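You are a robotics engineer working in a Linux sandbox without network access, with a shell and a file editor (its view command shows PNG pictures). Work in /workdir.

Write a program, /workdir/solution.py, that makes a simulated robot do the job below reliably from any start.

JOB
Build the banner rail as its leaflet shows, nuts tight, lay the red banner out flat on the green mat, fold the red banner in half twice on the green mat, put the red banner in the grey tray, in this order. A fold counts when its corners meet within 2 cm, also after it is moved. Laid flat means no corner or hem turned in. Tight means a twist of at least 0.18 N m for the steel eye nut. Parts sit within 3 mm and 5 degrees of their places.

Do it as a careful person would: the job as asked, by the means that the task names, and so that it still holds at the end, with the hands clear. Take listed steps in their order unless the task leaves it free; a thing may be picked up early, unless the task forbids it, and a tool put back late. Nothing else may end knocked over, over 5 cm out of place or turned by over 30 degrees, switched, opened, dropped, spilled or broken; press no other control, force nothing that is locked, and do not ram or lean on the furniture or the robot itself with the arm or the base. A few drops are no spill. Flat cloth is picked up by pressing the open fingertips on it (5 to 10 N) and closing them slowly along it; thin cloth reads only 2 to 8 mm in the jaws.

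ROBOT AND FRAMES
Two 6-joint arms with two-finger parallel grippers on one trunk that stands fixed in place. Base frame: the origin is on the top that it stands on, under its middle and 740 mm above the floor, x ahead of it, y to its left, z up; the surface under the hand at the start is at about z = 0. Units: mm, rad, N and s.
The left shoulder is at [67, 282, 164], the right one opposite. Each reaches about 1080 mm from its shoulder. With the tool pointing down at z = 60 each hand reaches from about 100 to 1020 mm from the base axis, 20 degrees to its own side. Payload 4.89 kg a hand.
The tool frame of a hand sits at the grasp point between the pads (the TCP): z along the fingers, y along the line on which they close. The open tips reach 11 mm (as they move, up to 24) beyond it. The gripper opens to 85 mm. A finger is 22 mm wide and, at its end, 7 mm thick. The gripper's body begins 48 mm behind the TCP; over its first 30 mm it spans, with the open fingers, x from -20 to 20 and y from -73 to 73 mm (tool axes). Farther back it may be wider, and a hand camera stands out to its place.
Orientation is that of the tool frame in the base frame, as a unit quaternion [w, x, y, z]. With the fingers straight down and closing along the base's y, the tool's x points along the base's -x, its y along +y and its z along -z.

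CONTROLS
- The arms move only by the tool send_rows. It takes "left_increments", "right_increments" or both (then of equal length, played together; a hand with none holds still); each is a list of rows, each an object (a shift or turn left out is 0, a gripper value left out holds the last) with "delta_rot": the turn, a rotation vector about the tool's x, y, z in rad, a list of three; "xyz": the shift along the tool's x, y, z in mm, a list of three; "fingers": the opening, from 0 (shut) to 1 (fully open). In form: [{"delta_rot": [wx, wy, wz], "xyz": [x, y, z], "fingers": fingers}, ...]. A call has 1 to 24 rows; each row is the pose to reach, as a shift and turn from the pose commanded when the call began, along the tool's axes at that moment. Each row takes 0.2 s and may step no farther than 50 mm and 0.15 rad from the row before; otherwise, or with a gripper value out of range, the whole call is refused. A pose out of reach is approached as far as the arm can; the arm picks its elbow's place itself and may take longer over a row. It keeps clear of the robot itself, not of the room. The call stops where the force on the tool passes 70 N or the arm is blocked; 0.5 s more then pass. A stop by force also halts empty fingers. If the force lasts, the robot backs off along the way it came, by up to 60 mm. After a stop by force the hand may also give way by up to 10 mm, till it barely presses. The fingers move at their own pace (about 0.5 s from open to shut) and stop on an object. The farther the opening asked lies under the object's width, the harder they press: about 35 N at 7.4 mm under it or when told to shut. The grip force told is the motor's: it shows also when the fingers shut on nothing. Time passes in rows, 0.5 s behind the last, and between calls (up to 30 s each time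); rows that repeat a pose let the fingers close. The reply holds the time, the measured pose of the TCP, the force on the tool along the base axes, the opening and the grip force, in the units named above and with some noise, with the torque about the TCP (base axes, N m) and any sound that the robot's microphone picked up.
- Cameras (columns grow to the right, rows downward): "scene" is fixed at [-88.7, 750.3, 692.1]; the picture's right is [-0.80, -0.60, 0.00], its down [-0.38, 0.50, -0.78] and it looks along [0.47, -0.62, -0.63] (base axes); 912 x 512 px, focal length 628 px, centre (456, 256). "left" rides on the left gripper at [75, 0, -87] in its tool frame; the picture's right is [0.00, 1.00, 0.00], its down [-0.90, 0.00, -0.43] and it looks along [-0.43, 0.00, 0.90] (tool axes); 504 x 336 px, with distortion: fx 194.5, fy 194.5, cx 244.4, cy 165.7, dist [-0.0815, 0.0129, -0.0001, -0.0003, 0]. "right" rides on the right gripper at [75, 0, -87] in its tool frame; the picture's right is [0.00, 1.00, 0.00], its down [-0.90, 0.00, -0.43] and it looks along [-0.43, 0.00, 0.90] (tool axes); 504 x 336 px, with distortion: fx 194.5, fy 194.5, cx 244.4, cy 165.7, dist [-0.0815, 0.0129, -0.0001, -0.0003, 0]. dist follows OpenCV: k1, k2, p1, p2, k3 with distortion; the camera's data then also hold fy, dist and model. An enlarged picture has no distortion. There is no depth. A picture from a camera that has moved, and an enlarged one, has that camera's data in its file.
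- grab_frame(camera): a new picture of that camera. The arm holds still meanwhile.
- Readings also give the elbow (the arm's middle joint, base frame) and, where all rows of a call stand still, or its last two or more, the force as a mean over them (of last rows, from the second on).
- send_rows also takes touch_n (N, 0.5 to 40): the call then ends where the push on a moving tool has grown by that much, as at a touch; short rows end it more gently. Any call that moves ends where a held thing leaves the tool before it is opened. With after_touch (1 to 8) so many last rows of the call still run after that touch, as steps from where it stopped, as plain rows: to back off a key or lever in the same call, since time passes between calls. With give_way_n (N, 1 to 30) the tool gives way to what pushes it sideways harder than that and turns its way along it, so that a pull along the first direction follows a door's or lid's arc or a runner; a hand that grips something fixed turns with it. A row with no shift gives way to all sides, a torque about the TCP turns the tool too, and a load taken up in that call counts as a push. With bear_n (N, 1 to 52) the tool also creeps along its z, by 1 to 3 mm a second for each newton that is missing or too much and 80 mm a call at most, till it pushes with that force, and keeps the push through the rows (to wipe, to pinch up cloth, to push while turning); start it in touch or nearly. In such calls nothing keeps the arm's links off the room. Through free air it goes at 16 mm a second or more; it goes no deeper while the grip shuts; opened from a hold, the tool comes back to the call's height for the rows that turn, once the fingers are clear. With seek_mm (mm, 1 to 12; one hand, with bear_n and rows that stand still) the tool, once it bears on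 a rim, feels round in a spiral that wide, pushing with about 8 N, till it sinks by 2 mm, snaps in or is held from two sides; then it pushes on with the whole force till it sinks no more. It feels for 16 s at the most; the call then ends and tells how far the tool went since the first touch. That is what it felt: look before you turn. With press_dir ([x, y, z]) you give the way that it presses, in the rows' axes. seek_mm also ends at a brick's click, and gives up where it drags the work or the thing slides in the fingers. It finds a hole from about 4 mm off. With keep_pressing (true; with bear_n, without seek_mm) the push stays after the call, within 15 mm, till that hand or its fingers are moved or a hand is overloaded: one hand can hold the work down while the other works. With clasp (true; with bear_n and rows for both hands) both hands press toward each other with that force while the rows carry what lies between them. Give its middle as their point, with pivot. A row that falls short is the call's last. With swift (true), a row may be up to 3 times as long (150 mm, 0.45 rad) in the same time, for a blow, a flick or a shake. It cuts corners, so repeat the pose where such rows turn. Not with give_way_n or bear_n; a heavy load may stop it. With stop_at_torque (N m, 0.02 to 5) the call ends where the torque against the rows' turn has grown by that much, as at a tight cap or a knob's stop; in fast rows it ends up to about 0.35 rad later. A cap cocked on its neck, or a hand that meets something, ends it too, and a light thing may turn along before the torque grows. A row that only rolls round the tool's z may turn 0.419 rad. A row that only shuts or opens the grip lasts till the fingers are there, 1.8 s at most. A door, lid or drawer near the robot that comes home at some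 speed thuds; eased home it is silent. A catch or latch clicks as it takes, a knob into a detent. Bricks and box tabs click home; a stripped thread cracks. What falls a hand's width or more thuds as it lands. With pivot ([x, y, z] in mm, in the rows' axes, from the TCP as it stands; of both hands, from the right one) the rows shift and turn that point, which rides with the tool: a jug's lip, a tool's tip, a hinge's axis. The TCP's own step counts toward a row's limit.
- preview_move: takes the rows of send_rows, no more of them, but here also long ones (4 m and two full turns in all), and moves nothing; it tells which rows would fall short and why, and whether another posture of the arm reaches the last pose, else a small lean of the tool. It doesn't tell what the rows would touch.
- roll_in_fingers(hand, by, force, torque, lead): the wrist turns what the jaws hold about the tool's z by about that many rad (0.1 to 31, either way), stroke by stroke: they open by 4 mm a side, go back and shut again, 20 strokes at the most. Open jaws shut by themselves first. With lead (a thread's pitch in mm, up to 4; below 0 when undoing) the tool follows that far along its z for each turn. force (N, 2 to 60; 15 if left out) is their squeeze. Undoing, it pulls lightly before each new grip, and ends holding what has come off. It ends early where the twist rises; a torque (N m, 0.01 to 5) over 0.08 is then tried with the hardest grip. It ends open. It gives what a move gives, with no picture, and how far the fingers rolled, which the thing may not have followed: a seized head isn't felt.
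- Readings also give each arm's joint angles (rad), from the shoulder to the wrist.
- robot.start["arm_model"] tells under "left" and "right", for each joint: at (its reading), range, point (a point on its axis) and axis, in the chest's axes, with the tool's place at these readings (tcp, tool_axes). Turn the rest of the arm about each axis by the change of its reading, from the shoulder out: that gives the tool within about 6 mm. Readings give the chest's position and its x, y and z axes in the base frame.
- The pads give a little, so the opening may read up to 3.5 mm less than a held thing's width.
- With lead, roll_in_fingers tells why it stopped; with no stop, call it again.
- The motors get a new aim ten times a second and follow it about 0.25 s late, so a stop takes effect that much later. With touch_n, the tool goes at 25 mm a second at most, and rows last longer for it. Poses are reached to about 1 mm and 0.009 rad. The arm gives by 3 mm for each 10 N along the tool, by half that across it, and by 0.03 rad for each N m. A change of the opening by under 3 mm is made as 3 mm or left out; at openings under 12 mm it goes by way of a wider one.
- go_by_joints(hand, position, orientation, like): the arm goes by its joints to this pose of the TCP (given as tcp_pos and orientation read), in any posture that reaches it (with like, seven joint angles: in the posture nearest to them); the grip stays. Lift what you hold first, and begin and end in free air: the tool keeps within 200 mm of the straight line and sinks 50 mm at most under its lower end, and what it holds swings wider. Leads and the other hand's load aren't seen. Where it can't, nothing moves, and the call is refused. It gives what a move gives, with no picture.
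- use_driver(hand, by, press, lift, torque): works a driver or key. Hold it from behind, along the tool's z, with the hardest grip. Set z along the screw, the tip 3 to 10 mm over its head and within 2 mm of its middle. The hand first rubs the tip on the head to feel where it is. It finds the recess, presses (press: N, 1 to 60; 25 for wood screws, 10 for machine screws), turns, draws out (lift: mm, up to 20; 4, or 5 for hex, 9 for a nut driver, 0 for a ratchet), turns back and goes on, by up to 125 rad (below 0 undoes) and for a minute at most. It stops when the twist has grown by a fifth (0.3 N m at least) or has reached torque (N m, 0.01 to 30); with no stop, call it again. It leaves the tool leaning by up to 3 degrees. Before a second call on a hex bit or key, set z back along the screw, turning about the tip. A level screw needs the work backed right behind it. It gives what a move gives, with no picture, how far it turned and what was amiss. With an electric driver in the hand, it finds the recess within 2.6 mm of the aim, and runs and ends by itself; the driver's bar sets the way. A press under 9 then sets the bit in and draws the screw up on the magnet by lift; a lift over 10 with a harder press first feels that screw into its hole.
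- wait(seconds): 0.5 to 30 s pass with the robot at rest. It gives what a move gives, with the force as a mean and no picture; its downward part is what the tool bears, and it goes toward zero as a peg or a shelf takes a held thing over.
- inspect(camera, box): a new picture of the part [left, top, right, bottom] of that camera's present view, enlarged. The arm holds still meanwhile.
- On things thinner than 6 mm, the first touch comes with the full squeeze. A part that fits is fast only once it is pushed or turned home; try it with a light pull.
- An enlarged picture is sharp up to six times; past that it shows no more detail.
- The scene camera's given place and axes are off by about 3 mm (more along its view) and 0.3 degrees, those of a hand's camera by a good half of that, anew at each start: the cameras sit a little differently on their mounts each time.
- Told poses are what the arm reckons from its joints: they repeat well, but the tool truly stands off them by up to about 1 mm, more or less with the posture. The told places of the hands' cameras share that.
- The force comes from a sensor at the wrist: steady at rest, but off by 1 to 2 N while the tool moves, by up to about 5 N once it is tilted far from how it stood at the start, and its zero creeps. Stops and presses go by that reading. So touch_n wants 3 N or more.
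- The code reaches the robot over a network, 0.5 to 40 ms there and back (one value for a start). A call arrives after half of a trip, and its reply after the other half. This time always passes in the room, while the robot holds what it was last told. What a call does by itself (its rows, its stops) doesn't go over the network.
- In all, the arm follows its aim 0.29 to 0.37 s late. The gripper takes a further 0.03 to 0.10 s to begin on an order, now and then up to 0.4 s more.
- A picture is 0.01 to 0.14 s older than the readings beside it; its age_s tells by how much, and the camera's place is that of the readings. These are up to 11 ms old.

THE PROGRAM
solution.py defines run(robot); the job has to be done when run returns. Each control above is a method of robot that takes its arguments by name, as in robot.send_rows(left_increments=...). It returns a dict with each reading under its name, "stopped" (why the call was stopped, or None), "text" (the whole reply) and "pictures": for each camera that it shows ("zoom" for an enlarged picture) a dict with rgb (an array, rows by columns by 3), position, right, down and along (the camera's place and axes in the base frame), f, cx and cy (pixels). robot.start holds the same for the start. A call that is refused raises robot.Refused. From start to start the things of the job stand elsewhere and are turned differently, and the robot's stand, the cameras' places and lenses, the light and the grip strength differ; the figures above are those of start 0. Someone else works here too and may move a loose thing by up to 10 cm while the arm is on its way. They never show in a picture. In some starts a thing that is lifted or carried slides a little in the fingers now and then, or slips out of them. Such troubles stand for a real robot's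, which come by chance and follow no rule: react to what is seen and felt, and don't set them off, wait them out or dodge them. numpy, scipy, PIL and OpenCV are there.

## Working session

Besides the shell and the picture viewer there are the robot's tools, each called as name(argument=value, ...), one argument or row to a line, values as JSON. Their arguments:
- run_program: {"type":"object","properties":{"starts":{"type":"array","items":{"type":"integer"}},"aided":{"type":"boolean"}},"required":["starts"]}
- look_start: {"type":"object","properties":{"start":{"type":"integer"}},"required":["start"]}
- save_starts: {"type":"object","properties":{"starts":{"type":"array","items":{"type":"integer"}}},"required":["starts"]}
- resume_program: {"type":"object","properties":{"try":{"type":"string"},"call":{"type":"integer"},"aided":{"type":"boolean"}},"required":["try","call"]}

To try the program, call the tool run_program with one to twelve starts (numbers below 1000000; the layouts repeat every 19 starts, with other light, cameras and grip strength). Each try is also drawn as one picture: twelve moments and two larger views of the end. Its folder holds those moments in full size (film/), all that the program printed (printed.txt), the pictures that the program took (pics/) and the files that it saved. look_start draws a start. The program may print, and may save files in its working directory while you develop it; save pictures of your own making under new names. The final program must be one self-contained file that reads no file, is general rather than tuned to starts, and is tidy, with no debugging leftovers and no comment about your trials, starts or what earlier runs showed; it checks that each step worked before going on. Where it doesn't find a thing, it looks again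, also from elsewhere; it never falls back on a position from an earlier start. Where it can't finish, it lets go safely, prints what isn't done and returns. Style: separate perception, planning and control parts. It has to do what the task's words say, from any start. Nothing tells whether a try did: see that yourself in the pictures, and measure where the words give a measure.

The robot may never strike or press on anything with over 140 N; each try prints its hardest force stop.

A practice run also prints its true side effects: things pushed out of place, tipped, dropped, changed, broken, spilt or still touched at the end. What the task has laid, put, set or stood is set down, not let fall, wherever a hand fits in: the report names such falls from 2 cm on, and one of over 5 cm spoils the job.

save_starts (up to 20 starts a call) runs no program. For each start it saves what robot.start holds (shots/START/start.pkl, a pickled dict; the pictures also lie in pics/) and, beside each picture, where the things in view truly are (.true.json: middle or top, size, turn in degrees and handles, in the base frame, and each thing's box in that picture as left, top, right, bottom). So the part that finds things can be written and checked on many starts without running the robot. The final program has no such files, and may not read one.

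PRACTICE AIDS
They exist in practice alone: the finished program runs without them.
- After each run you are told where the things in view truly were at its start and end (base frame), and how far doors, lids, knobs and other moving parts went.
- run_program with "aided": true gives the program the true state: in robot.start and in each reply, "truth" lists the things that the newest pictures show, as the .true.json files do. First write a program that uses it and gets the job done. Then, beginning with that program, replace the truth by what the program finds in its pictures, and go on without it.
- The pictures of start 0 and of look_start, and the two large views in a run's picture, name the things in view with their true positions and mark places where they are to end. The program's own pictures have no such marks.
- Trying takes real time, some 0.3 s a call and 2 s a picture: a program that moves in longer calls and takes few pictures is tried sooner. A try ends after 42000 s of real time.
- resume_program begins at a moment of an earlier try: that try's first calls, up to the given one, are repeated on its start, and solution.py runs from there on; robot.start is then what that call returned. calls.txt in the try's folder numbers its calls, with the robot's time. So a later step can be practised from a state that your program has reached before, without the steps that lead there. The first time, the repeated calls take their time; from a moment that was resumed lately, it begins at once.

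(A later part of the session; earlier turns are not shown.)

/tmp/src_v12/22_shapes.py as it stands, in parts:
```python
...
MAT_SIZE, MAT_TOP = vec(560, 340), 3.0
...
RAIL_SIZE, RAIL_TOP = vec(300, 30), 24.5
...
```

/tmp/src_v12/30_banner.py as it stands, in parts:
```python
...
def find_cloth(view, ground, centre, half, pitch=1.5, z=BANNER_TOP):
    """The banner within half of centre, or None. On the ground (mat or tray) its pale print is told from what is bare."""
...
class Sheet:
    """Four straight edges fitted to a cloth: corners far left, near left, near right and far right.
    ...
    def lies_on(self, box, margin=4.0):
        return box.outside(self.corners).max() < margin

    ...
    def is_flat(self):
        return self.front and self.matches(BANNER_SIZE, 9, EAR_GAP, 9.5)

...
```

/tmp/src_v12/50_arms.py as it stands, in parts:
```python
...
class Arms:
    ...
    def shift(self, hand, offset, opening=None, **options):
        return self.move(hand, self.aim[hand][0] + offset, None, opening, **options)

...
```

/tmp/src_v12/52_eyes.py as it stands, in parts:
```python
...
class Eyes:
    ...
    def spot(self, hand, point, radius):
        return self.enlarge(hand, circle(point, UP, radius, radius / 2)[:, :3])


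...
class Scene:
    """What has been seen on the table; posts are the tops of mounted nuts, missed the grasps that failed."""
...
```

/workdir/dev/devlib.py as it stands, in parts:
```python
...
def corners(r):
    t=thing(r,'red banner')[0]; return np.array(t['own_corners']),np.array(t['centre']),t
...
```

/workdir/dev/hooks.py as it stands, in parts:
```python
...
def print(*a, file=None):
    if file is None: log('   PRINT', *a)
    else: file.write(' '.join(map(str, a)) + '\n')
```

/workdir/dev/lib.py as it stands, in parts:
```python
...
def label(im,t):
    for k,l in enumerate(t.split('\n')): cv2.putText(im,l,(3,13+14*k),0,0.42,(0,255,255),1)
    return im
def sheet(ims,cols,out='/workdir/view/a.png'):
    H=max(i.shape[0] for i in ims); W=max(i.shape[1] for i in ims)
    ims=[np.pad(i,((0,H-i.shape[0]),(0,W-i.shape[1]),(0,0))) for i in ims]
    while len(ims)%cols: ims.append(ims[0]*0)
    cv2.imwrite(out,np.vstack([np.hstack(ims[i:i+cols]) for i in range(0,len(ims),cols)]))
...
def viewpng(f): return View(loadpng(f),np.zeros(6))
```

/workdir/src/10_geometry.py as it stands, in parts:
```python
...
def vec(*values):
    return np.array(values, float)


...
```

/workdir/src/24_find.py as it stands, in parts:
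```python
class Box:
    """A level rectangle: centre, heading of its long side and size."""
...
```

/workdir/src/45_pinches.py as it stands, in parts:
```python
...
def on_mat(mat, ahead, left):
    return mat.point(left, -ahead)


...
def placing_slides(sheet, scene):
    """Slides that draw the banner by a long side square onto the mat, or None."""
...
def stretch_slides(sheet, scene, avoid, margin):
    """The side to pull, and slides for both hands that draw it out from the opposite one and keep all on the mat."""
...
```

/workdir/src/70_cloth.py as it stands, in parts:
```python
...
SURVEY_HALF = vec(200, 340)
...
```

View /workdir/view/a.png

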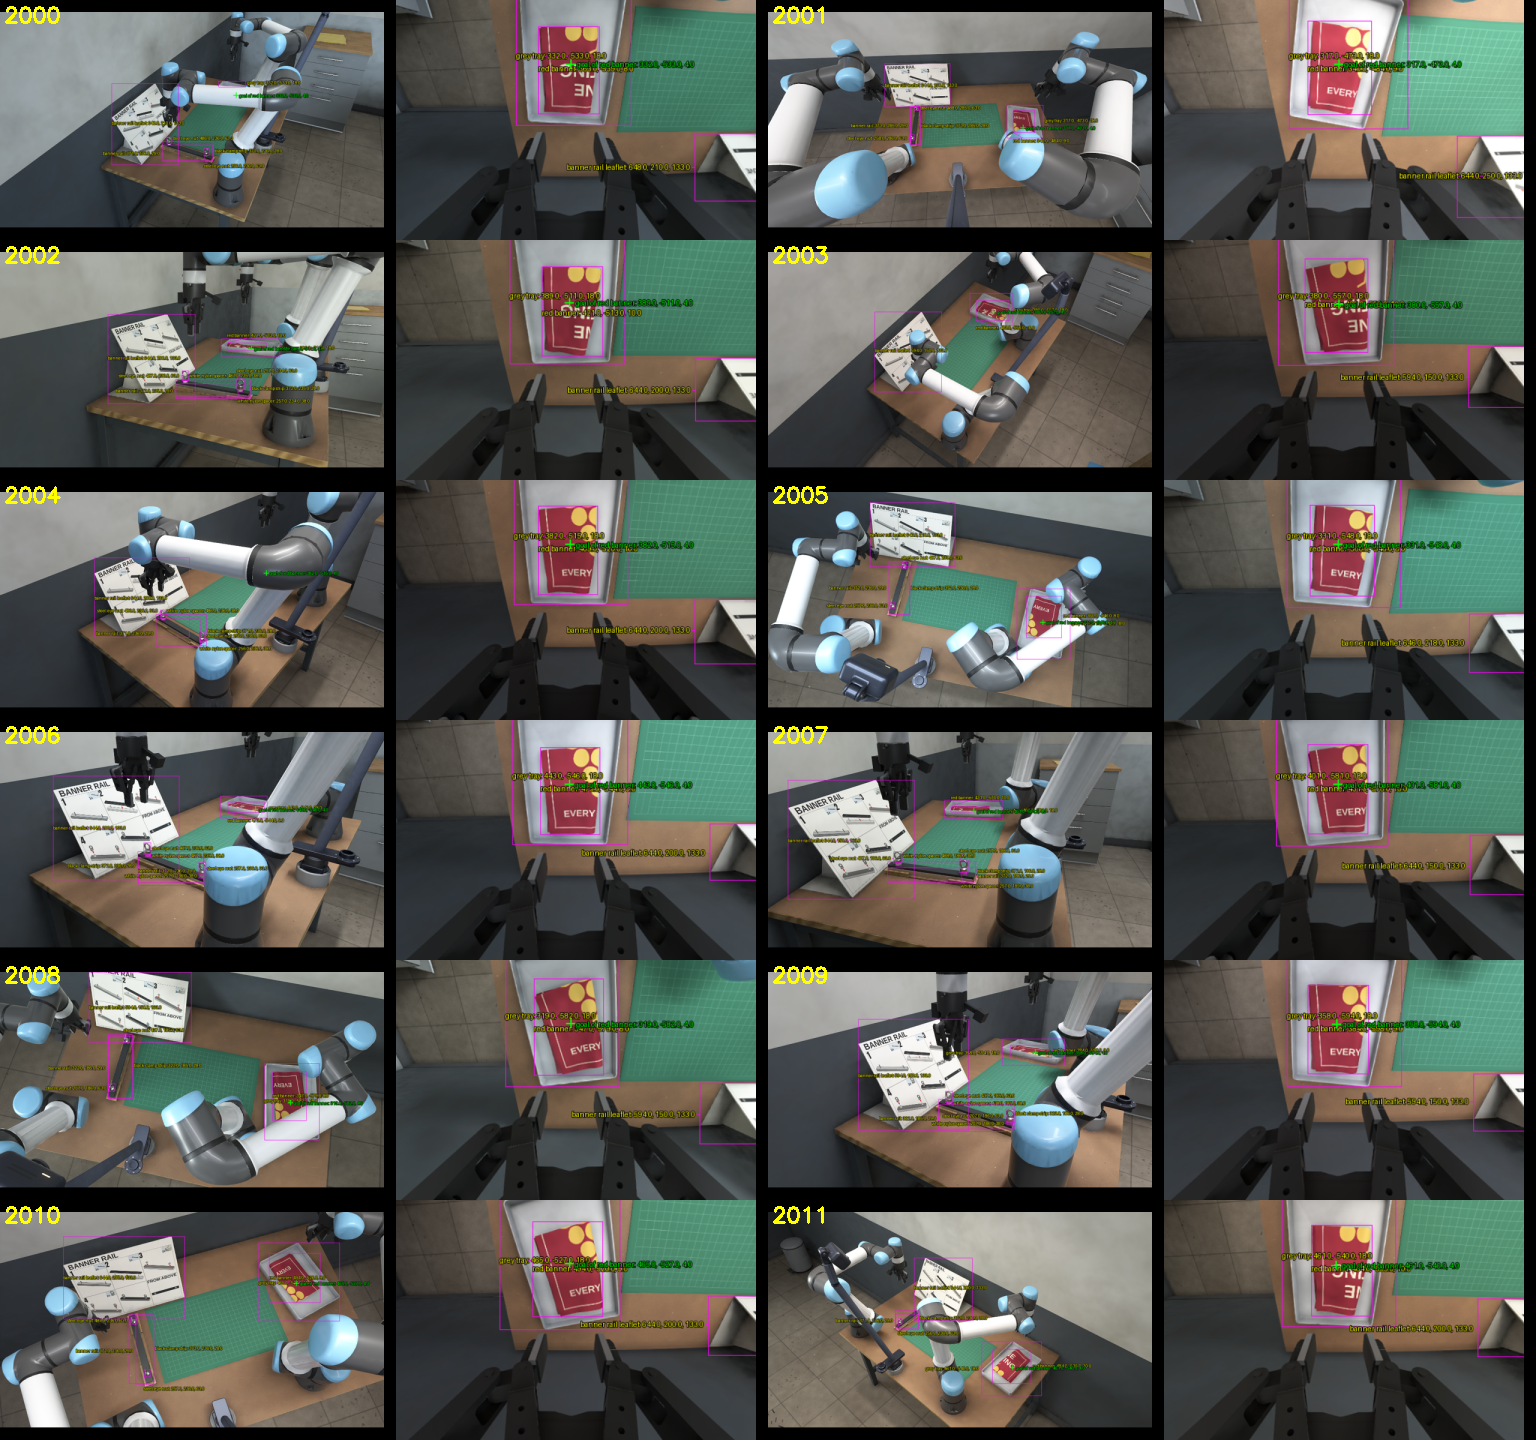

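```bash
cd /workdir && grep -H "passed its limit\|arm was blocked" runs/*/log.txt | cut -c6-250; grep -h "trying again" runs/081*/printed.txt runs/065*/printed.txt | sort | uniq -c | sort -rn | cut -c1-150
```

```text
006_start0/log.txt:touch 74.4 r [258.1, -289.0, 39.6] F [0.1, 0.1, 0.4] w 44.8 g 0.0 stopped in row 1 (right hand): the arm was blocked (arm near the robot
007_start0/log.txt:close 81.1 r [285.1, -250.1, 29.5] F [-0.1, 0.1, 2.9] w 12.8 g 0.0 stopped in row 1 (right hand): the force on the tool passed its limit 
007_start0/log.txt:close 82.5 r [288.1, -248.3, 28.6] F [0.7, 0.0, 1.0] w 2.0 g 35.1 stopped in row 1 (right hand): the force on the tool passed its limit 
007_start0/log.txt:close 94.9 r [253.4, -179.6, 28.5] F [3.8, 2.8, 6.8] w 13.2 g 1.1 stopped in row 1 (right hand): the force on the tool passed its limit 
020_start0/log.txt:14 86.5 aimcam<go  r(549.8,-317.1,142.2) F(0.5,-0.8,3.2) T-0.13 j2.88 w85.2 STOP the arm was blocked; the commanded pose is no
022_start4/log.txt:22 23.4 pinch<pinch  l(274.3,-157.3,32.8) F(-0.4,0.1,2.1) T-0.01 j2.77 w3.2 r(443.5,-185.8,29.1) F(0.1,-0.2,1.2) T-0.01 j-1.16 w2.7 STOP the arm was blocked (hand on the other arm); 
028_start8/log.txt:69 103.7 press<slide bear_n=8 l(471.3,-268.9,27.3) F(0.4,0.2,1.5) T0.00 j0.87 w30.4 r(254.9,-276.3,29.7) F(0.0,-0.9,1.2) T-0.01 j0.04 w30.0 STOP the force on the tool passed its limit at 84 
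040_start191/log.txt:13 143.4 scoop<stow bear_n=18 r(295.8,-132.8,30.1) F(0.1,-0.2,2.1) T0.02 j0.43 w8.8 STOP the force on the tool passed its limit at 90 
055_start245/log.txt:56 89.9 press<slide bear_n=8 l(279.1,139.6,29.5) F(0.4,0.0,1.5) T-0.01 j-1.05 w14.1 r(282.1,-244.2,29.8) F(0.4,-0.2,0.9) T-0.01 j0.18 w14.1 STOP the force on the tool passed its limit at 87 
055_start245/log.txt:63 98.4 press<slide bear_n=8 l(276.9,139.0,29.0) F(0.7,-0.3,1.2) T0.00 j-1.04 w14.1 r(281.6,-245.8,29.8) F(0.5,0.2,0.6) T-0.02 j0.17 w14.1 STOP the force on the tool passed its limit at 96 
055_start245/log.txt:70 106.9 press<slide bear_n=8 l(277.1,140.0,29.6) F(-0.1,0.0,1.2) T0.01 j-1.05 w14.1 r(282.3,-245.6,29.2) F(-0.1,0.0,1.1) T-0.01 j0.17 w14.1 STOP the force on the tool passed its limit at 95 
055_start245/log.txt:77 115.4 press<slide bear_n=8 l(276.7,141.4,29.4) F(0.7,0.0,0.6) T0.00 j-1.05 w14.1 r(280.1,-245.6,29.4) F(0.6,0.7,0.2) T-0.01 j0.17 w14.1 STOP the force on the tool passed its limit at 80 
058_start309/log.txt:411 676.7 press<slide bear_n=8 l(298.6,156.6,28.7) F(-0.9,-0.3,-0.9) T-0.04 j-1.12 w14.0 r(283.5,-218.8,29.8) F(0.0,1.3,0.9) T-0.02 j0.27 w14.0 STOP the force on the tool passed its limit at 87 
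060_start245/log.txt:11 103.8 press<trial bear_n=8 r(282.1,-244.4,29.4) F(-0.5,-0.1,5.1) T-0.01 j0.18 w14.1 STOP the force on the tool passed its limit at 78 
060_start245/log.txt:    stopped in row 6 (right hand): the force on the tool passed its limit at 78 N (the readings are from after the stop); the commanded pose is now the measured one
060_start245/log.txt:19 114.8 press<trial bear_n=8 r(281.2,-244.6,29.2) F(-0.3,0.1,5.6) T-0.02 j0.18 w0.0 STOP the force on the tool passed its limit at 86 
060_start245/log.txt:    stopped in row 6 (right hand): the force on the tool passed its limit at 86 N (the readings are from after the stop); the commanded pose is now the measured one
060_start245/log.txt:63 175.0 press<trial bear_n=8 r(281.7,-244.5,29.5) F(-0.6,-0.3,5.6) T-0.01 j0.18 w14.1 STOP the force on the tool passed its limit at 90 
060_start245/log.txt:    stopped in row 6 (right hand): the force on the tool passed its limit at 90 N (the readings are from after the stop); the commanded pose is now the measured one
061_start245/log.txt:27 124.1 press<trial bear_n=8 r(282.2,-244.9,29.1) F(-0.8,-0.3,6.2) T0.00 j0.17 w14.1 STOP the force on the tool passed its limit at 86 
061_start245/log.txt:    stopped in row 7 (right hand): the force on the tool passed its limit at 86 N (the readings are from after the stop); the commanded pose is now the measured one
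061_start245/log.txt:35 133.8 press<trial bear_n=8 r(282.2,-243.9,29.1) F(-0.6,-0.1,6.0) T-0.01 j0.18 w19.9 STOP the force on the tool passed its limit at 76 
061_start245/log.txt:    stopped in row 6 (right hand): the force on the tool passed its limit at 76 N (the readings are from after the stop); the commanded pose is now the measured one
061_start245/log.txt:51 155.0 press<trial bear_n=8 r(281.8,-244.6,29.7) F(-0.6,-0.3,5.9) T-0.01 j0.16 w14.1 STOP the force on the tool passed its limit at 80 
061_start245/log.txt:    stopped in row 7 (right hand): the force on the tool passed its limit at 80 N (the readings are from after the stop); the commanded pose is now the measured one
061_start245/log.txt:99 218.2 press<trial bear_n=8 r(281.5,-244.6,29.1) F(-0.8,-0.2,6.0) T0.00 j0.17 w14.1 STOP the force on the tool passed its limit at 83 
061_start245/log.txt:    stopped in row 7 (right hand): the force on the tool passed its limit at 83 N (the readings are from after the stop); the commanded pose is now the measured one
061_start245/log.txt:131 261.7 press<trial bear_n=8 r(282.0,-244.6,29.3) F(-0.7,-0.2,5.2) T-0.01 j0.18 w19.9 STOP the force on the tool passed its limit at 79 
061_start245/log.txt:    stopped in row 6 (right hand): the force on the tool passed its limit at 79 N (the readings are from after the stop); the commanded pose is now the measured one
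     17 trying again: the fingers did not get the banner
     11 trying again: the left hand did not get where it was sent
      5 trying again: a move was cut short: stopped in row 5 (right hand): the held thing left the tool; the commanded pose is now the measured one
      3 trying again: the first fold is not even
      2 trying again: the standing nut slipped
      2 trying again: the flat spacer is no longer where it was seen
      2 trying again: the fingers missed the flat spacer
      2 trying again: the banner slipped out of the right hand
      2 trying again: a move was cut short: stopped in row 7 (right hand): the held thing left the tool; the commanded pose is now the measured one
      1 trying again: the strip did not go on
      1 trying again: the standing nut is no longer where it was seen
      1 trying again: the right hand did not get all four layers
      1 trying again: the lying nut slipped
      1 trying again: the flat spacer slipped
      1 trying again: the flat spacer did not go on
      1 trying again: the banner is no longer where it was seen
      1 trying again: a move was cut short: stopped in row 4 (right hand): the held thing left the tool; the commanded pose is now the measured one
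```

```bash
cd /workdir && python - <<'EOF'
import re,glob,collections
for f in ['runs/080_start366/log.txt']:
    t=0; out=[]
    for l in open(f):
        m=re.match(r'(\d+) ([\d.]+) (\S+)',l)
        if m: out.append('%s:%.1f'%(m[3].split('<')[0][:9],float(m[2])-t)); t=float(m[2])
        elif re.match(r'\d+\s+pic',l): out.append('I')
    print(' '.join(out[30:]))
EOF
```

```text
rise:1.2 look_over:2.0 I come_over:3.4 I come_down:1.2 press:3.7 rise:1.2 carry:4.1 carry:3.8 look_from:1.8 I come_over:1.5 I come_down:1.2 press:3.3 rise:1.2 carry:2.7 carry:1.2 carry:1.3 carry:1.2 carry:3.1 press:2.4 rise:1.2 look_from:1.7 I come_over:1.5 I come_down:1.3 press:2.6 rise:1.9 carry:3.2 carry:1.3 carry:3.2 press:2.5 rise:1.2 look_over:1.6 I come_over:2.6 I wipe:2.0 press:1.7 wipe:1.7 come_over:2.0 wipe:2.3 press:1.6 wipe:1.0 look_over:1.8 I come_over:2.3 I come_down:1.2 press:1.9 slide:1.2 rise:1.0 look_over:2.1 I find_rais:2.1 I I I I come_over:2.3 I come_down:1.3 press:3.4 rise:1.3 carry:4.6 carry:3.7 draw_off:2.0 find_flap:1.7 I second_fo:2.6 carry:2.7 clamp:3.8 carry:2.5 I carry:3.0 back_off:2.5 back_off:2.8 look_over:3.1 look_over:1.4 I look_over:1.9 I approach:2.1 I raise_fol:2.1 press:1.9 raise_fol:2.4 clamp:4.5 clamp:2.4 clamp:1.4 stow:2.1 carry:3.7 stow:4.2 I carry:4.5 stow:2.4 look_over:2.1 I
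```

```bash
cd /workdir && python - <<'EOF'
import re,glob,collections,numpy as np
D=collections.defaultdict(list)
for f in sorted(glob.glob('runs/07[5-7]_start*/log.txt')+glob.glob('runs/080_start*/log.txt')):
    t=0
    for l in open(f):
        m=re.match(r'(\d+) ([\d.]+) (\S+)',l)
        if m:
            k=m[3]+('2' if ' l(' in l and ' r(' in l else '1')
            D[k].append((round(float(m[2])-t,1),f.split('/')[1],l.strip()[:170])); t=float(m[2])
for k,v in D.items():
    if k.startswith(('press','rise','slide')):
        a=np.array([x[0] for x in v]); print(k,len(a),'med',np.median(a),'top',np.sort(a)[-6:])
for x in sorted(D['press<pinch2'])[-4:]: print(x)
EOF
```

```text
press<stroke1 7 med 2.7 top [2.7 2.7 2.7 2.7 2.7 2.7]
rise<stroke1 7 med 1.1 top [1.1 1.1 1.1 1.1 1.1 1.1]
press<slide_mode2 12 med 2.8499999999999996 top [2.9 2.9 2.9 3.1 3.1 3.7]
rise<slide_mode2 12 med 1.1 top [1.1 1.1 1.1 1.1 1.1 1.2]
slide_mode<go2 3 med 1.9 top [1.8 1.9 2. ]
press<pinch1 183 med 3.0 top [3.8 3.8 3.8 3.8 3.8 3.9]
rise<pinch1 187 med 1.3 top [2.  2.  2.  2.  2.1 2.1]
press<unpinch1 93 med 2.5 top [2.6 2.6 2.6 2.6 2.6 3.2]
rise<unpinch1 93 med 1.2 top [1.3 1.3 1.3 1.3 1.3 1.3]
press<unpinch2 50 med 2.5 top [2.5 2.5 2.6 2.6 2.6 2.6]
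rise<unpinch2 50 med 1.2 top [1.3 1.3 1.3 1.3 1.3 1.4]
press<wipe1 41 med 1.7 top [1.7 1.7 1.7 1.7 1.7 1.8]
press<wipe2 31 med 1.6 top [1.7 1.7 1.7 1.7 1.7 1.8]
press<slide2 47 med 1.9 top [1.9 1.9 2.  2.  2.  2. ]
slide<smooth2 47 med 1.4 top [2.5 2.5 2.6 2.7 3.2 3.3]
rise<slide2 47 med 1.1 top [1.1 1.1 1.1 1.1 1.1 1.2]
press<pinch2 41 med 4.1 top [11.5 12.4 12.4 12.4 12.4 12.8]
rise<pinch2 41 med 1.3 top [1.8 1.9 2.  2.  2.  2.1]
press<raise_fold1 23 med 1.9 top [1.9 1.9 1.9 1.9 1.9 1.9]
press<slide1 4 med 1.85 top [1.8 1.8 1.9 1.9]
slide<smooth1 4 med 3.25 top [3.1 3.2 3.3 3.3]
rise<slide1 4 med 1.1 top [1.  1.1 1.1 1.2]
(12.4, '080_start372', '153 249.5 press<pinch bear_n=7 l(519.9,-38.6,29.5) F(-0.1,-0.4,7.0) T-0.02 j0.56 w2.5 r(257.0,-43.0,29.8) F(-0.8,-0.7,7.1) T0.01 j0.80 w2.5')
(12.4, '080_start373', '68 108.2 press<pinch bear_n=7 l(523.3,-91.6,29.1) F(-0.1,0.1,7.0) T-0.01 j0.63 w2.4 r(259.8,-98.5,29.6) F(-0.8,-0.9,7.1) T-0.02 j0.67 w2.8')
(12.4, '080_start374', '205 340.5 press<pinch bear_n=7 l(479.9,-114.1,29.5) F(0.8,-0.4,7.0) T-0.03 j0.67 w1.9 r(219.4,-114.5,29.1) F(-0.7,-0.5,7.1) T0.01 j0.75 w2.8')
(12.8, '080_start375', '283 455.9 press<pinch bear_n=7 l(459.7,-98.7,29.7) F(0.4,-0.2,7.0) T-0.02 j0.70 w2.4 r(190.5,-106.4,28.9) F(-0.7,-0.9,7.1) T-0.01 j0.81 w2.9')
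```

```bash
cd /workdir && cat dev/rp.py; cat dev/lib.py | head -40; ls runs/081_start2007/pics | tail -50 | grep png | tr '\n' ' '
```

```text
"""rp.py RUNDIR MX MY [from to]: replay surveys of a non-dev run"""
exec(open('/workdir/dev/lib.py').read())
R=sys.argv[1]; mat=Box(vec(float(sys.argv[2]),float(sys.argv[3])),math.pi/2,MAT_SIZE); lo,hi=int(sys.argv[4]),int(sys.argv[5]); ims=[]
T={int(l.split()[0]):l.split()[1] for l in open(R+'/calls.txt') if l.split()[0].isdigit()}
for f in sorted(glob.glob(R+'/pics/*_zoom.png'),key=lambda f:int(os.path.basename(f).split('_')[0])):
    n=int(os.path.basename(f).split('_')[0]); p=loadpng(f); pos=np.array(p['position'])
    if not(lo<=n<=hi) or abs(pos[2]-457)>6 or abs(pos[1]-mat.xy[1])>20: continue
    v=viewpng(f); c=find_cloth(v,mat,mat.xy,SURVEY_HALF)
    if not c: continue
    s=Sheet(c,mat); print(n,T.get(n),'a%.2f'%(c.area/BANNER_SIZE.prod()),'F' if s.front else 'B','open' if s.is_open() else '','FLAT' if s.is_flat() else '','on' if s.lies_on(mat,8) else 'OFF','sides',s.sides.round().astype(int),'gaps',np.round(s.gaps).astype(int),'dents',np.round(s.dents).astype(int))
    ims.append(label(cv2.resize(v.rgb[:,:,::-1],None,fx=0.5,fy=0.5,interpolation=cv2.INTER_AREA),str(n)))
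sheet(ims,7)
import glob,pickle,sys,os,time,json
src=''.join(open(f).read() for f in sorted(glob.glob('/workdir/src/*.py')))
exec(compile(src,'src','exec'),globals())
def load(f):
    d=pickle.load(open(f,'rb'))
    if 'png' in d['pic']: d['pic']['rgb']=cv2.imdecode(d['pic']['png'],1)
    tr=d.get('truth') or []; d['truth']=tr['things'] if isinstance(tr,dict) else tr; return d
def tru(d,name): return [t for t in d['truth'] if name in t['name']]
def draw(view,edges,im=None,col=(0,255,0)):
    im=cv2.resize(view.rgb[:,:,::-1],None,fx=2,fy=2,interpolation=cv2.INTER_CUBIC) if im is None else im
    for p in view.project(edges[:,:3]): cv2.circle(im,tuple(int(round(v*2+0.5)) for v in p),1,col,-1)
    return im
def crop(view,im,P,half,size=260):
    c=view.project(P)*2; w=half*view.scale(P)*2
    return cv2.warpAffine(im,np.array([[size/2/w,0,size/2-c[0]*size/2/w],[0,size/2/w,size/2-c[1]*size/2/w]]),(size,size))
def label(im,t):
    for k,l in enumerate(t.split('\n')): cv2.putText(im,l,(3,13+14*k),0,0.42,(0,255,255),1)
    return im
def sheet(ims,cols,out='/workdir/view/a.png'):
    H=max(i.shape[0] for i in ims); W=max(i.shape[1] for i in ims)
    ims=[np.pad(i,((0,H-i.shape[0]),(0,W-i.shape[1]),(0,0))) for i in ims]
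    while len(ims)%cols: ims.append(ims[0]*0)
    cv2.imwrite(out,np.vstack([np.hstack(ims[i:i+cols]) for i in range(0,len(ims),cols)]))
np.set_printoptions(precision=2,suppress=True,linewidth=160)
def alltruth(R):
    T={}
    for f in sorted(glob.glob(R+'/*.pkl')):
        for t in load(f)['truth']: T[(t['name'],tuple(t.get('centre',t.get('top'))))]=t
    return {'truth':list(T.values())}
def rail_of(d): return np.array([t for t in d['truth'] if t['name']=='banner rail'][0]['centre'])
def view_of(d): return View(d['pic'],d['mount'] if d.get('mount') is not None else np.zeros(6))
def loadpng(f):
    p=json.load(open(f[:-4]+'.json')); p['rgb']=cv2.imread(f)[:,:,::-1].copy(); return p
def viewpng(f): return View(loadpng(f),np.zeros(6))
272_zoom.png 293_zoom.png 335_zoom.png 337_zoom.png 344_zoom.png 346_zoom.png 358_zoom.png 360_zoom.png 372_zoom.png 374_zoom.png 384_zoom.png 386_zoom.png 392_zoom.png 394_zoom.png 395_zoom.png 396_zoom.png 397_zoom.png 399_zoom.png 408_zoom.png 413_zoom.png 420_zoom.png 422_right.png 424_zoom.png 435_right.png 439_zoom.png 
```

```bash
cd /workdir && cat > /tmp/q.py <<'EOF'
exec(open('/workdir/dev/lib.py').read())
R='/workdir/runs/081_start2007/pics/'; mat=Box(vec(372,-150),math.pi/2,MAT_SIZE)
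sc=Scene(); sc.mat=mat; sc.rail=Box(on_mat(mat,0,335),0,RAIL_SIZE)
ims=[]
for n in (372,384,392):
    v=viewpng(R+'%d_zoom.png'%n); c=find_cloth(v,mat,mat.xy,SURVEY_HALF); s=Sheet(c,mat)
    print(n,s.sides.round(),np.round(s.gaps),np.round(s.dents),s.corners.round().tolist(),s.is_flat(),s.lies_on(mat,8))
    if n==384:
        print('place',[(x.hand,x.spot.round(),x.shift.round()) for x in placing_slides(s,sc) or []])
        print('stretch',[(x.hand,x.spot.round(),x.shift.round()) for x in stretch_slides(s,sc,None,17)[1] or []])
for n in (372,374,384,386,392): ims.append(label(cv2.imread(R+'%d_zoom.png'%n),str(n)))
sheet(ims,3)
EOF
python /tmp/q.py
```

```text
372 [431. 276. 422. 276.] [3. 1. 1. 2.] [8. 3. 9. 3.] [[530.0, 126.0], [254.0, 117.0], [253.0, -304.0], [529.0, -305.0]] False True
384 [433. 275. 421. 276.] [3. 1. 1. 3.] [8. 2. 8. 2.] [[530.0, 126.0], [255.0, 117.0], [253.0, -304.0], [529.0, -306.0]] False True
place [('left', array([281.,  92.]), array([-12., -11.])), ('right', array([ 279., -279.]), array([-11., -23.]))]
stretch [('left', array([273.,  99.]), array([-6., 12.])), ('right', array([ 270., -287.]), array([-5., -5.]))]
392 [432. 278. 433. 273.] [4. 0. 2. 2.] [4. 4. 6. 3.] [[525.0, 130.0], [248.0, 125.0], [252.0, -307.0], [525.0, -302.0]] True True
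```

View /workdir/view/a.png

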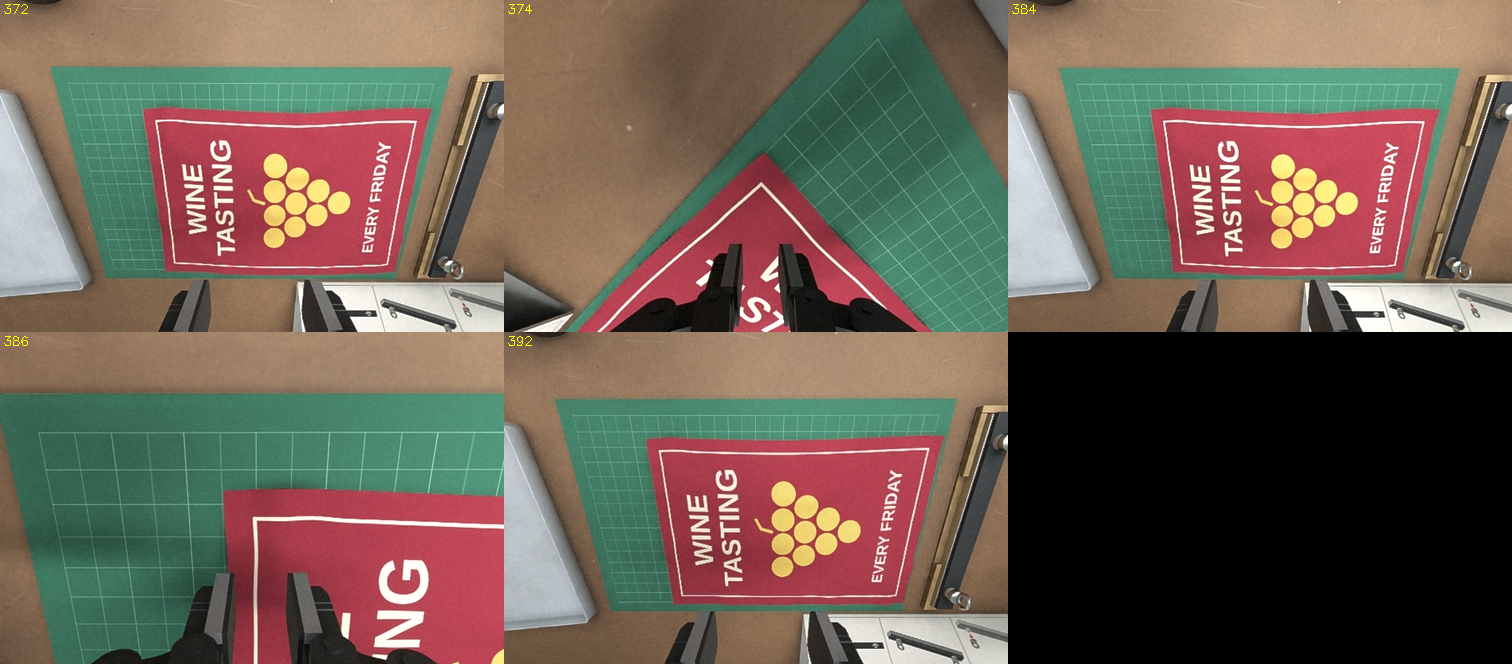

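```bash
cd /workdir && for f in dev/s1.py dev/s2.py dev/s3.py dev/s4.py; do echo "## $f"; head -c 1500 $f; done; ls runs | grep -E "^0(59|6[0-1]|7[0-9])" | awk -F_ '{print $1}' | uniq -c | tr '\n' ' '; tail -n +1 runs/061_start245/log.txt | grep -v "C v\|pic\|stopped in" | cut -c1-170 | head -60
```

```text
## dev/s1.py
def rel(tag):
    c=corners(); log('   R',tag,'S%.0f'%spread(),'c0',f1(c[0]),'3-0',f1(c[3]-c[0]),'2-1',f1(c[2]-c[1]),'0-1',f1(c[0]-c[1]),'top',banner()['top_z'])
def stroke(job,spot,shift,force,opening,yaw,n=3):
    f=job.fingers; axes=stance('right',[spot,spot+shift],yaw,opening,job.scene)
    s=Slide('right',spot,shift,axes,opening)
    f.arms.travel({'right':hovering(s,40)[:2]},60,opening=opening)
    f.arms.follow([{'right':hovering(s,12)}],step=30)
    f.press({'right':[(shift*k/n,None) for k in range(1,n+1)]+[(shift,None)]},force,8.0); rel('down %s F%.0f'%(f1(shift),force))
    f.rise(['right'],30); rel('  up')
def go(robot):
    arms=Arms(robot); eyes=Eyes(arms); scene=Scene(); scene.mat=mat=Box(vec(371,-99.4),math.radians(89.6),MAT_SIZE)
    view=eyes.whole('right'); scene.leaflet=arms.leaflet=find_leaflet(view,mat); job=BannerJob(arms,eyes,scene)
    sheet=Sheet(job.fingers.survey(),mat); P=Packet(sheet); rel('start')
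    for along,inward,da,di,F,w in TESTS:
        c=corners()[0][:2]
        stroke(job,c+along*P.along+inward*P.inward,da*P.along+di*P.inward,F,w,ahead_of(mat))
        zoomat(eyes,'right',at_height(c,6),50,'s')
TESTS=[(28,34,-7,7,5,24),(28,34,7,-7,5,24),(28,34,-10,0,3,24),(28,34,10,0,3,24),(28,34,0,10,3,24),(28,34,0,-10,3,24),(50,60,-7,7,4,24)]
LIMIT[0]=5000
run=guarded(go)
## dev/s2.py
def slide_mode(f,slides,mode):
    arms=f.arms
    f.come_down(slides,None,6.0)
    count=int(np.clip(math.ceil(max(norm(s.shift) for s in slides)/12),2,18))
    rows={s.hand:[(s.shift*k/count,None) for k in range(1,count+1)] for s in slides}
    if mode=='now': f.press(rows,6.0,6.0)
    elif mode=='f9': f.press(rows,9.0,6.0)
    elif mode=='split':
        f.press({s.hand:[] for s in slides},6.0,9.0); 
        f.arms.play({h:[(arms.aim[h][0]+at_height(sh,0),arms.aim[h][1],None) for sh,_ in r] for h,r in rows.items()},bear_n=6.0)
    elif mode=='pos':
        f.press({s.hand:[] for s in slides},7.0,9.0)
        for h in rows: log('   aim',h,f1(arms.aim[h][0]))
        arms.follow([{s.hand:(arms.aim[s.hand][0]+at_height(s.shift,0),) for s in slides}],step=12)
    f.rise([s.hand for s in slides],40)
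def go(robot):
    arms=Arms(robot); eyes=Eyes(arms); scene=Scene(); scene.mat=mat=Box(vec(322,-150),math.radians(90),MAT_SIZE)
    job=BannerJob(arms,eyes,scene); f=job.fingers
    f.look_over(on_mat(mat,-20,0)); view=eyes.whole('right'); scene.leaflet=arms.leaflet=find_leaflet(view,mat); scene.rail=Box(on_mat(mat,0,335),0,RAIL_SIZE)
    for mode in ('now','pos','f9','split','pos','now'):
        for goal in (290,220):
            arms.call('grab_frame',camera='scene')
            c=corners()[:,:2]; m=c.mean(0); idx=[int(np.argmax((c-m)@d)) for d in ((1,1),(-1,1),(-1,-1),(1,-1))]; c=c[idx]
            l=c[1]+vec(35,-35); r=c[2]+vec(35,45)
            slides=slide_pair(HANDS,[(l,vec## dev/s3.py
def go(robot):
    arms=Arms(robot); log('joints',f1(arms.joints('right')),f1(arms.joints('left')),'elbow',f1(arms.state['right_elbow']))
    p,r=arms.aim['right']
    for name,q in (('up',p+30*UP),('back',p-30*r[:,2]),('fwd',p+vec(-30,0,0)),('out',p+vec(30,0,0)),('left',p+vec(0,30,0)),('right',p+vec(0,-30,0)),('up3',p+3*UP)):
        log(name,arms.call('preview_move',right_increments=arms.rows('right',[(q,r,None)]))['text'][:500])
    rep=arms.move('right',p+vec(-30,0,0),step=8); log(rep['stopped'],'|',rep['text'])
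    rep=arms.move('right',p+40*UP); log(rep['stopped'],'|',rep['text'])
    rep=arms.move('right',p-40*r[:,2]); log(rep['stopped'],'|',rep['text'])
    rep=arms.move('right',p+40*UP-40*r[:,2]); log(rep['stopped'],'|',rep['text'])
    for m in robot.start.get('arm_model',{}).get('right',[]) if isinstance(robot.start.get('arm_model',{}).get('right'),list) else [robot.start.get('arm_model',{}).get('right')]: log(m)
LIMIT[0]=5000
run=guarded(go)
## dev/s4.py
def go(robot):
    arms=Arms(robot); eyes=Eyes(arms); scene=Scene(); scene.mat=mat=Box(vec(322,-150),math.radians(90),MAT_SIZE)
    job=BannerJob(arms,eyes,scene); VERB[0]=1
    job.fingers.recover(); log('recovered'); sheet=Sheet(job.fingers.survey(),mat)
LIMIT[0]=5000
run=guarded(go)
      3 059       1 060       1 061       1 070       1 071       1 072       1 073      12 074       1 075       1 076      12 077       1 078       1 079 1 89.1 trial<go  r(280.9,-244.6,56.5) F(0.8,-0.3,-0.6) T-0.02 j0.18 w14.1 
2 90.0 trial<go  r(281.0,-244.9,33.0) F(0.1,0.2,0.3) T0.00 j0.18 w14.1 
   = try base
3 92.1 press<trial bear_n=8 r(281.3,-244.6,29.7) F(-1.0,-0.1,7.3) T0.00 j0.17 w14.1 
4 93.2 rise<trial  r(280.9,-244.6,60.0) F(0.3,0.1,-0.8) T-0.01 j0.17 w14.1 
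5 94.2 trial<go  r(280.9,-245.0,57.2) F(0.6,0.0,-0.1) T0.00 j0.17 w14.1 
6 95.1 trial<go  r(280.9,-244.7,33.1) F(0.3,-0.2,0.4) T0.00 j0.17 w14.1 
   = try f6
7 97.2 press<trial bear_n=6 r(281.1,-245.0,29.3) F(-0.3,-0.0,4.7) T-0.01 j0.17 w14.1 
8 98.3 rise<trial  r(280.7,-245.1,59.5) F(0.0,0.0,-0.8) T-0.02 j0.17 w14.1 
9 99.2 trial<go  r(280.7,-245.0,56.4) F(0.4,-0.1,-0.1) T-0.01 j0.17 w19.9 
10 100.1 trial<go  r(280.5,-245.5,32.5) F(0.7,0.4,-0.1) T0.00 j0.17 w19.9 
   = try o20
11 102.2 press<trial bear_n=8 r(281.0,-245.1,28.5) F(-1.0,-0.2,7.7) T-0.02 j0.18 w20.3 
12 103.3 rise<trial  r(281.3,-244.9,59.7) F(0.1,-0.1,-0.9) T-0.02 j0.18 w19.9 
13 104.9 trial<go  r(287.4,-244.9,59.5) F(0.1,0.1,-0.1) T-0.02 j0.15 w14.1 
14 105.8 trial<go  r(284.3,-245.6,35.1) F(0.7,0.2,0.4) T-0.01 j0.15 w14.1 
   = try lean
15 108.0 press<trial bear_n=8 r(284.0,-244.9,29.5) F(-0.3,0.3,6.8) T-0.01 j0.15 w14.1 
16 109.1 rise<trial  r(283.3,-245.0,59.9) F(0.2,0.3,-0.2) T-0.03 j0.15 w14.1 
17 110.7 trial<go  r(268.4,-252.3,57.1) F(1.0,0.3,-0.3) T-0.02 j0.16 w0.0 
18 111.6 trial<go  r(267.0,-252.0,33.3) F(0.7,-0.1,-0.1) T0.00 j0.16 w0.0 
   = try in13o0
19 113.7 press<trial bear_n=8 r(267.6,-252.0,29.0) F(-1.0,-0.2,7.1) T-0.01 j0.16 w0.0 
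20 114.8 rise<trial  r(267.4,-251.9,59.1) F(-0.1,-0.2,-0.6) T-0.01 j0.16 w0.0 
21 116.4 trial<go  r(285.8,-239.2,56.4) F(-0.1,-0.7,-0.6) T-0.02 j0.20 w14.1 
22 117.3 trial<go  r(286.0,-239.2,33.1) F(0.3,0.1,-0.4) T-0.01 j0.20 w14.1 
   = try xy+5
23 119.4 press<trial bear_n=8 r(285.8,-240.1,29.6) F(-0.9,-0.1,7.0) T0.00 j0.19 w14.1 
24 120.5 rise<trial  r(285.6,-240.1,60.0) F(0.2,0.3,-1.0) T-0.03 j0.19 w14.1 
25 121.4 trial<go  r(280.6,-245.3,57.2) F(0.7,0.3,0.1) T-0.01 j0.17 w14.1 
26 122.3 trial<go  r(280.8,-245.0,33.2) F(0.9,0.0,-0.3) T0.01 j0.17 w14.1 
   = try base
27 124.1 press<trial bear_n=8 r(282.2,-244.9,29.1) F(-0.8,-0.3,6.2) T0.00 j0.17 w14.1 STOP the force on the tool passed its limit at 86 
28 125.2 rise<trial  r(281.8,-245.0,61.6) F(0.2,0.2,-0.7) T-0.02 j0.17 w14.1 
29 126.1 trial<go  r(281.0,-245.4,58.1) F(0.2,0.3,0.0) T0.00 j0.17 w14.1 
30 127.1 trial<go  r(280.4,-244.7,33.7) F(0.4,0.0,0.1) T0.01 j0.18 w14.1 
   = try f6
31 129.2 press<trial bear_n=6 r(280.0,-244.9,29.3) F(-0.5,-0.2,4.6) T-0.01 j0.18 w14.1 
32 130.3 rise<trial  r(280.1,-245.0,59.8) F(0.3,-0.4,-1.0) T0.00 j0.18 w14.1 
33 131.2 trial<go  r(280.2,-244.8,56.5) F(0.1,-0.2,-0.2) T0.00 j0.18 w19.9 
34 132.1 trial<go  r(281.0,-244.7,32.8) F(0.5,0.2,0.0) T0.01 j0.18 w19.9 
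   = try o20
35 133.8 press<trial bear_n=8 r(282.2,-243.9,29.1) F(-0.6,-0.1,6.0) T-0.01 j0.18 w19.9 STOP the force on the tool passed its limit at 76 
36 134.9 rise<trial  r(282.1,-244.3,61.2) F(0.7,-0.3,-0.8) T-0.02 j0.18 w19.9 
37 136.5 trial<go  r(287.5,-245.5,59.2) F(0.3,0.0,0.1) T-0.02 j0.15 w14.1 
38 137.4 trial<go  r(283.8,-245.3,35.5) F(0.5,0.1,0.2) T-0.02 j0.15 w14.1 
   = try lean
39 139.6 press<trial bear_n=8 r(282.9,-245.3,29.7) F(-0.7,-0.5,6.8) T-0.02 j0.15 w14.1 
40 140.7 rise<trial  r(282.0,-246.1,60.8) F(0.7,-0.1,-0.5) T-0.02 j0.15 w14.1 
41 141.6 trial<go  r(268.1,-252.1,57.3) F(0.8,0.1,-0.5) T0.00 j0.16 w0.0 
42 142.5 trial<go  r(267.7,-252.1,33.5) F(0.5,-0.4,0.4) T-0.01 j0.16 w0.0 
   = try in13o0
43 144.6 press<trial bear_n=8 r(268.3,-252.2,28.4) F(-0.8,-0.2,6.8) T-0.01 j0.16 w0.0 
44 145.7 rise<trial  r(268.3,-252.0,59.3) F(0.3,-0.1,-0.7) T-0.03 j0.16 w0.0 
45 147.3 trial<go  r(285.5,-239.2,57.0) F(0.1,-0.8,-0.6) T-0.01 j0.20 w14.1 
46 148.2 trial<go  r(285.9,-240.0,33.4) F(0.7,0.1,0.2) T-0.01 j0.20 w14.1 
   = try xy+5
47 150.3 press<trial bear_n=8 r(285.9,-239.7,28.8) F(-0.8,-0.3,7.4) T0.02 j0.20 w14.4 
48 151.4 rise<trial  r(285.2,-239.8,59.2) F(0.4,0.0,-0.5) T-0.02 j0.20 w14.1 
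```

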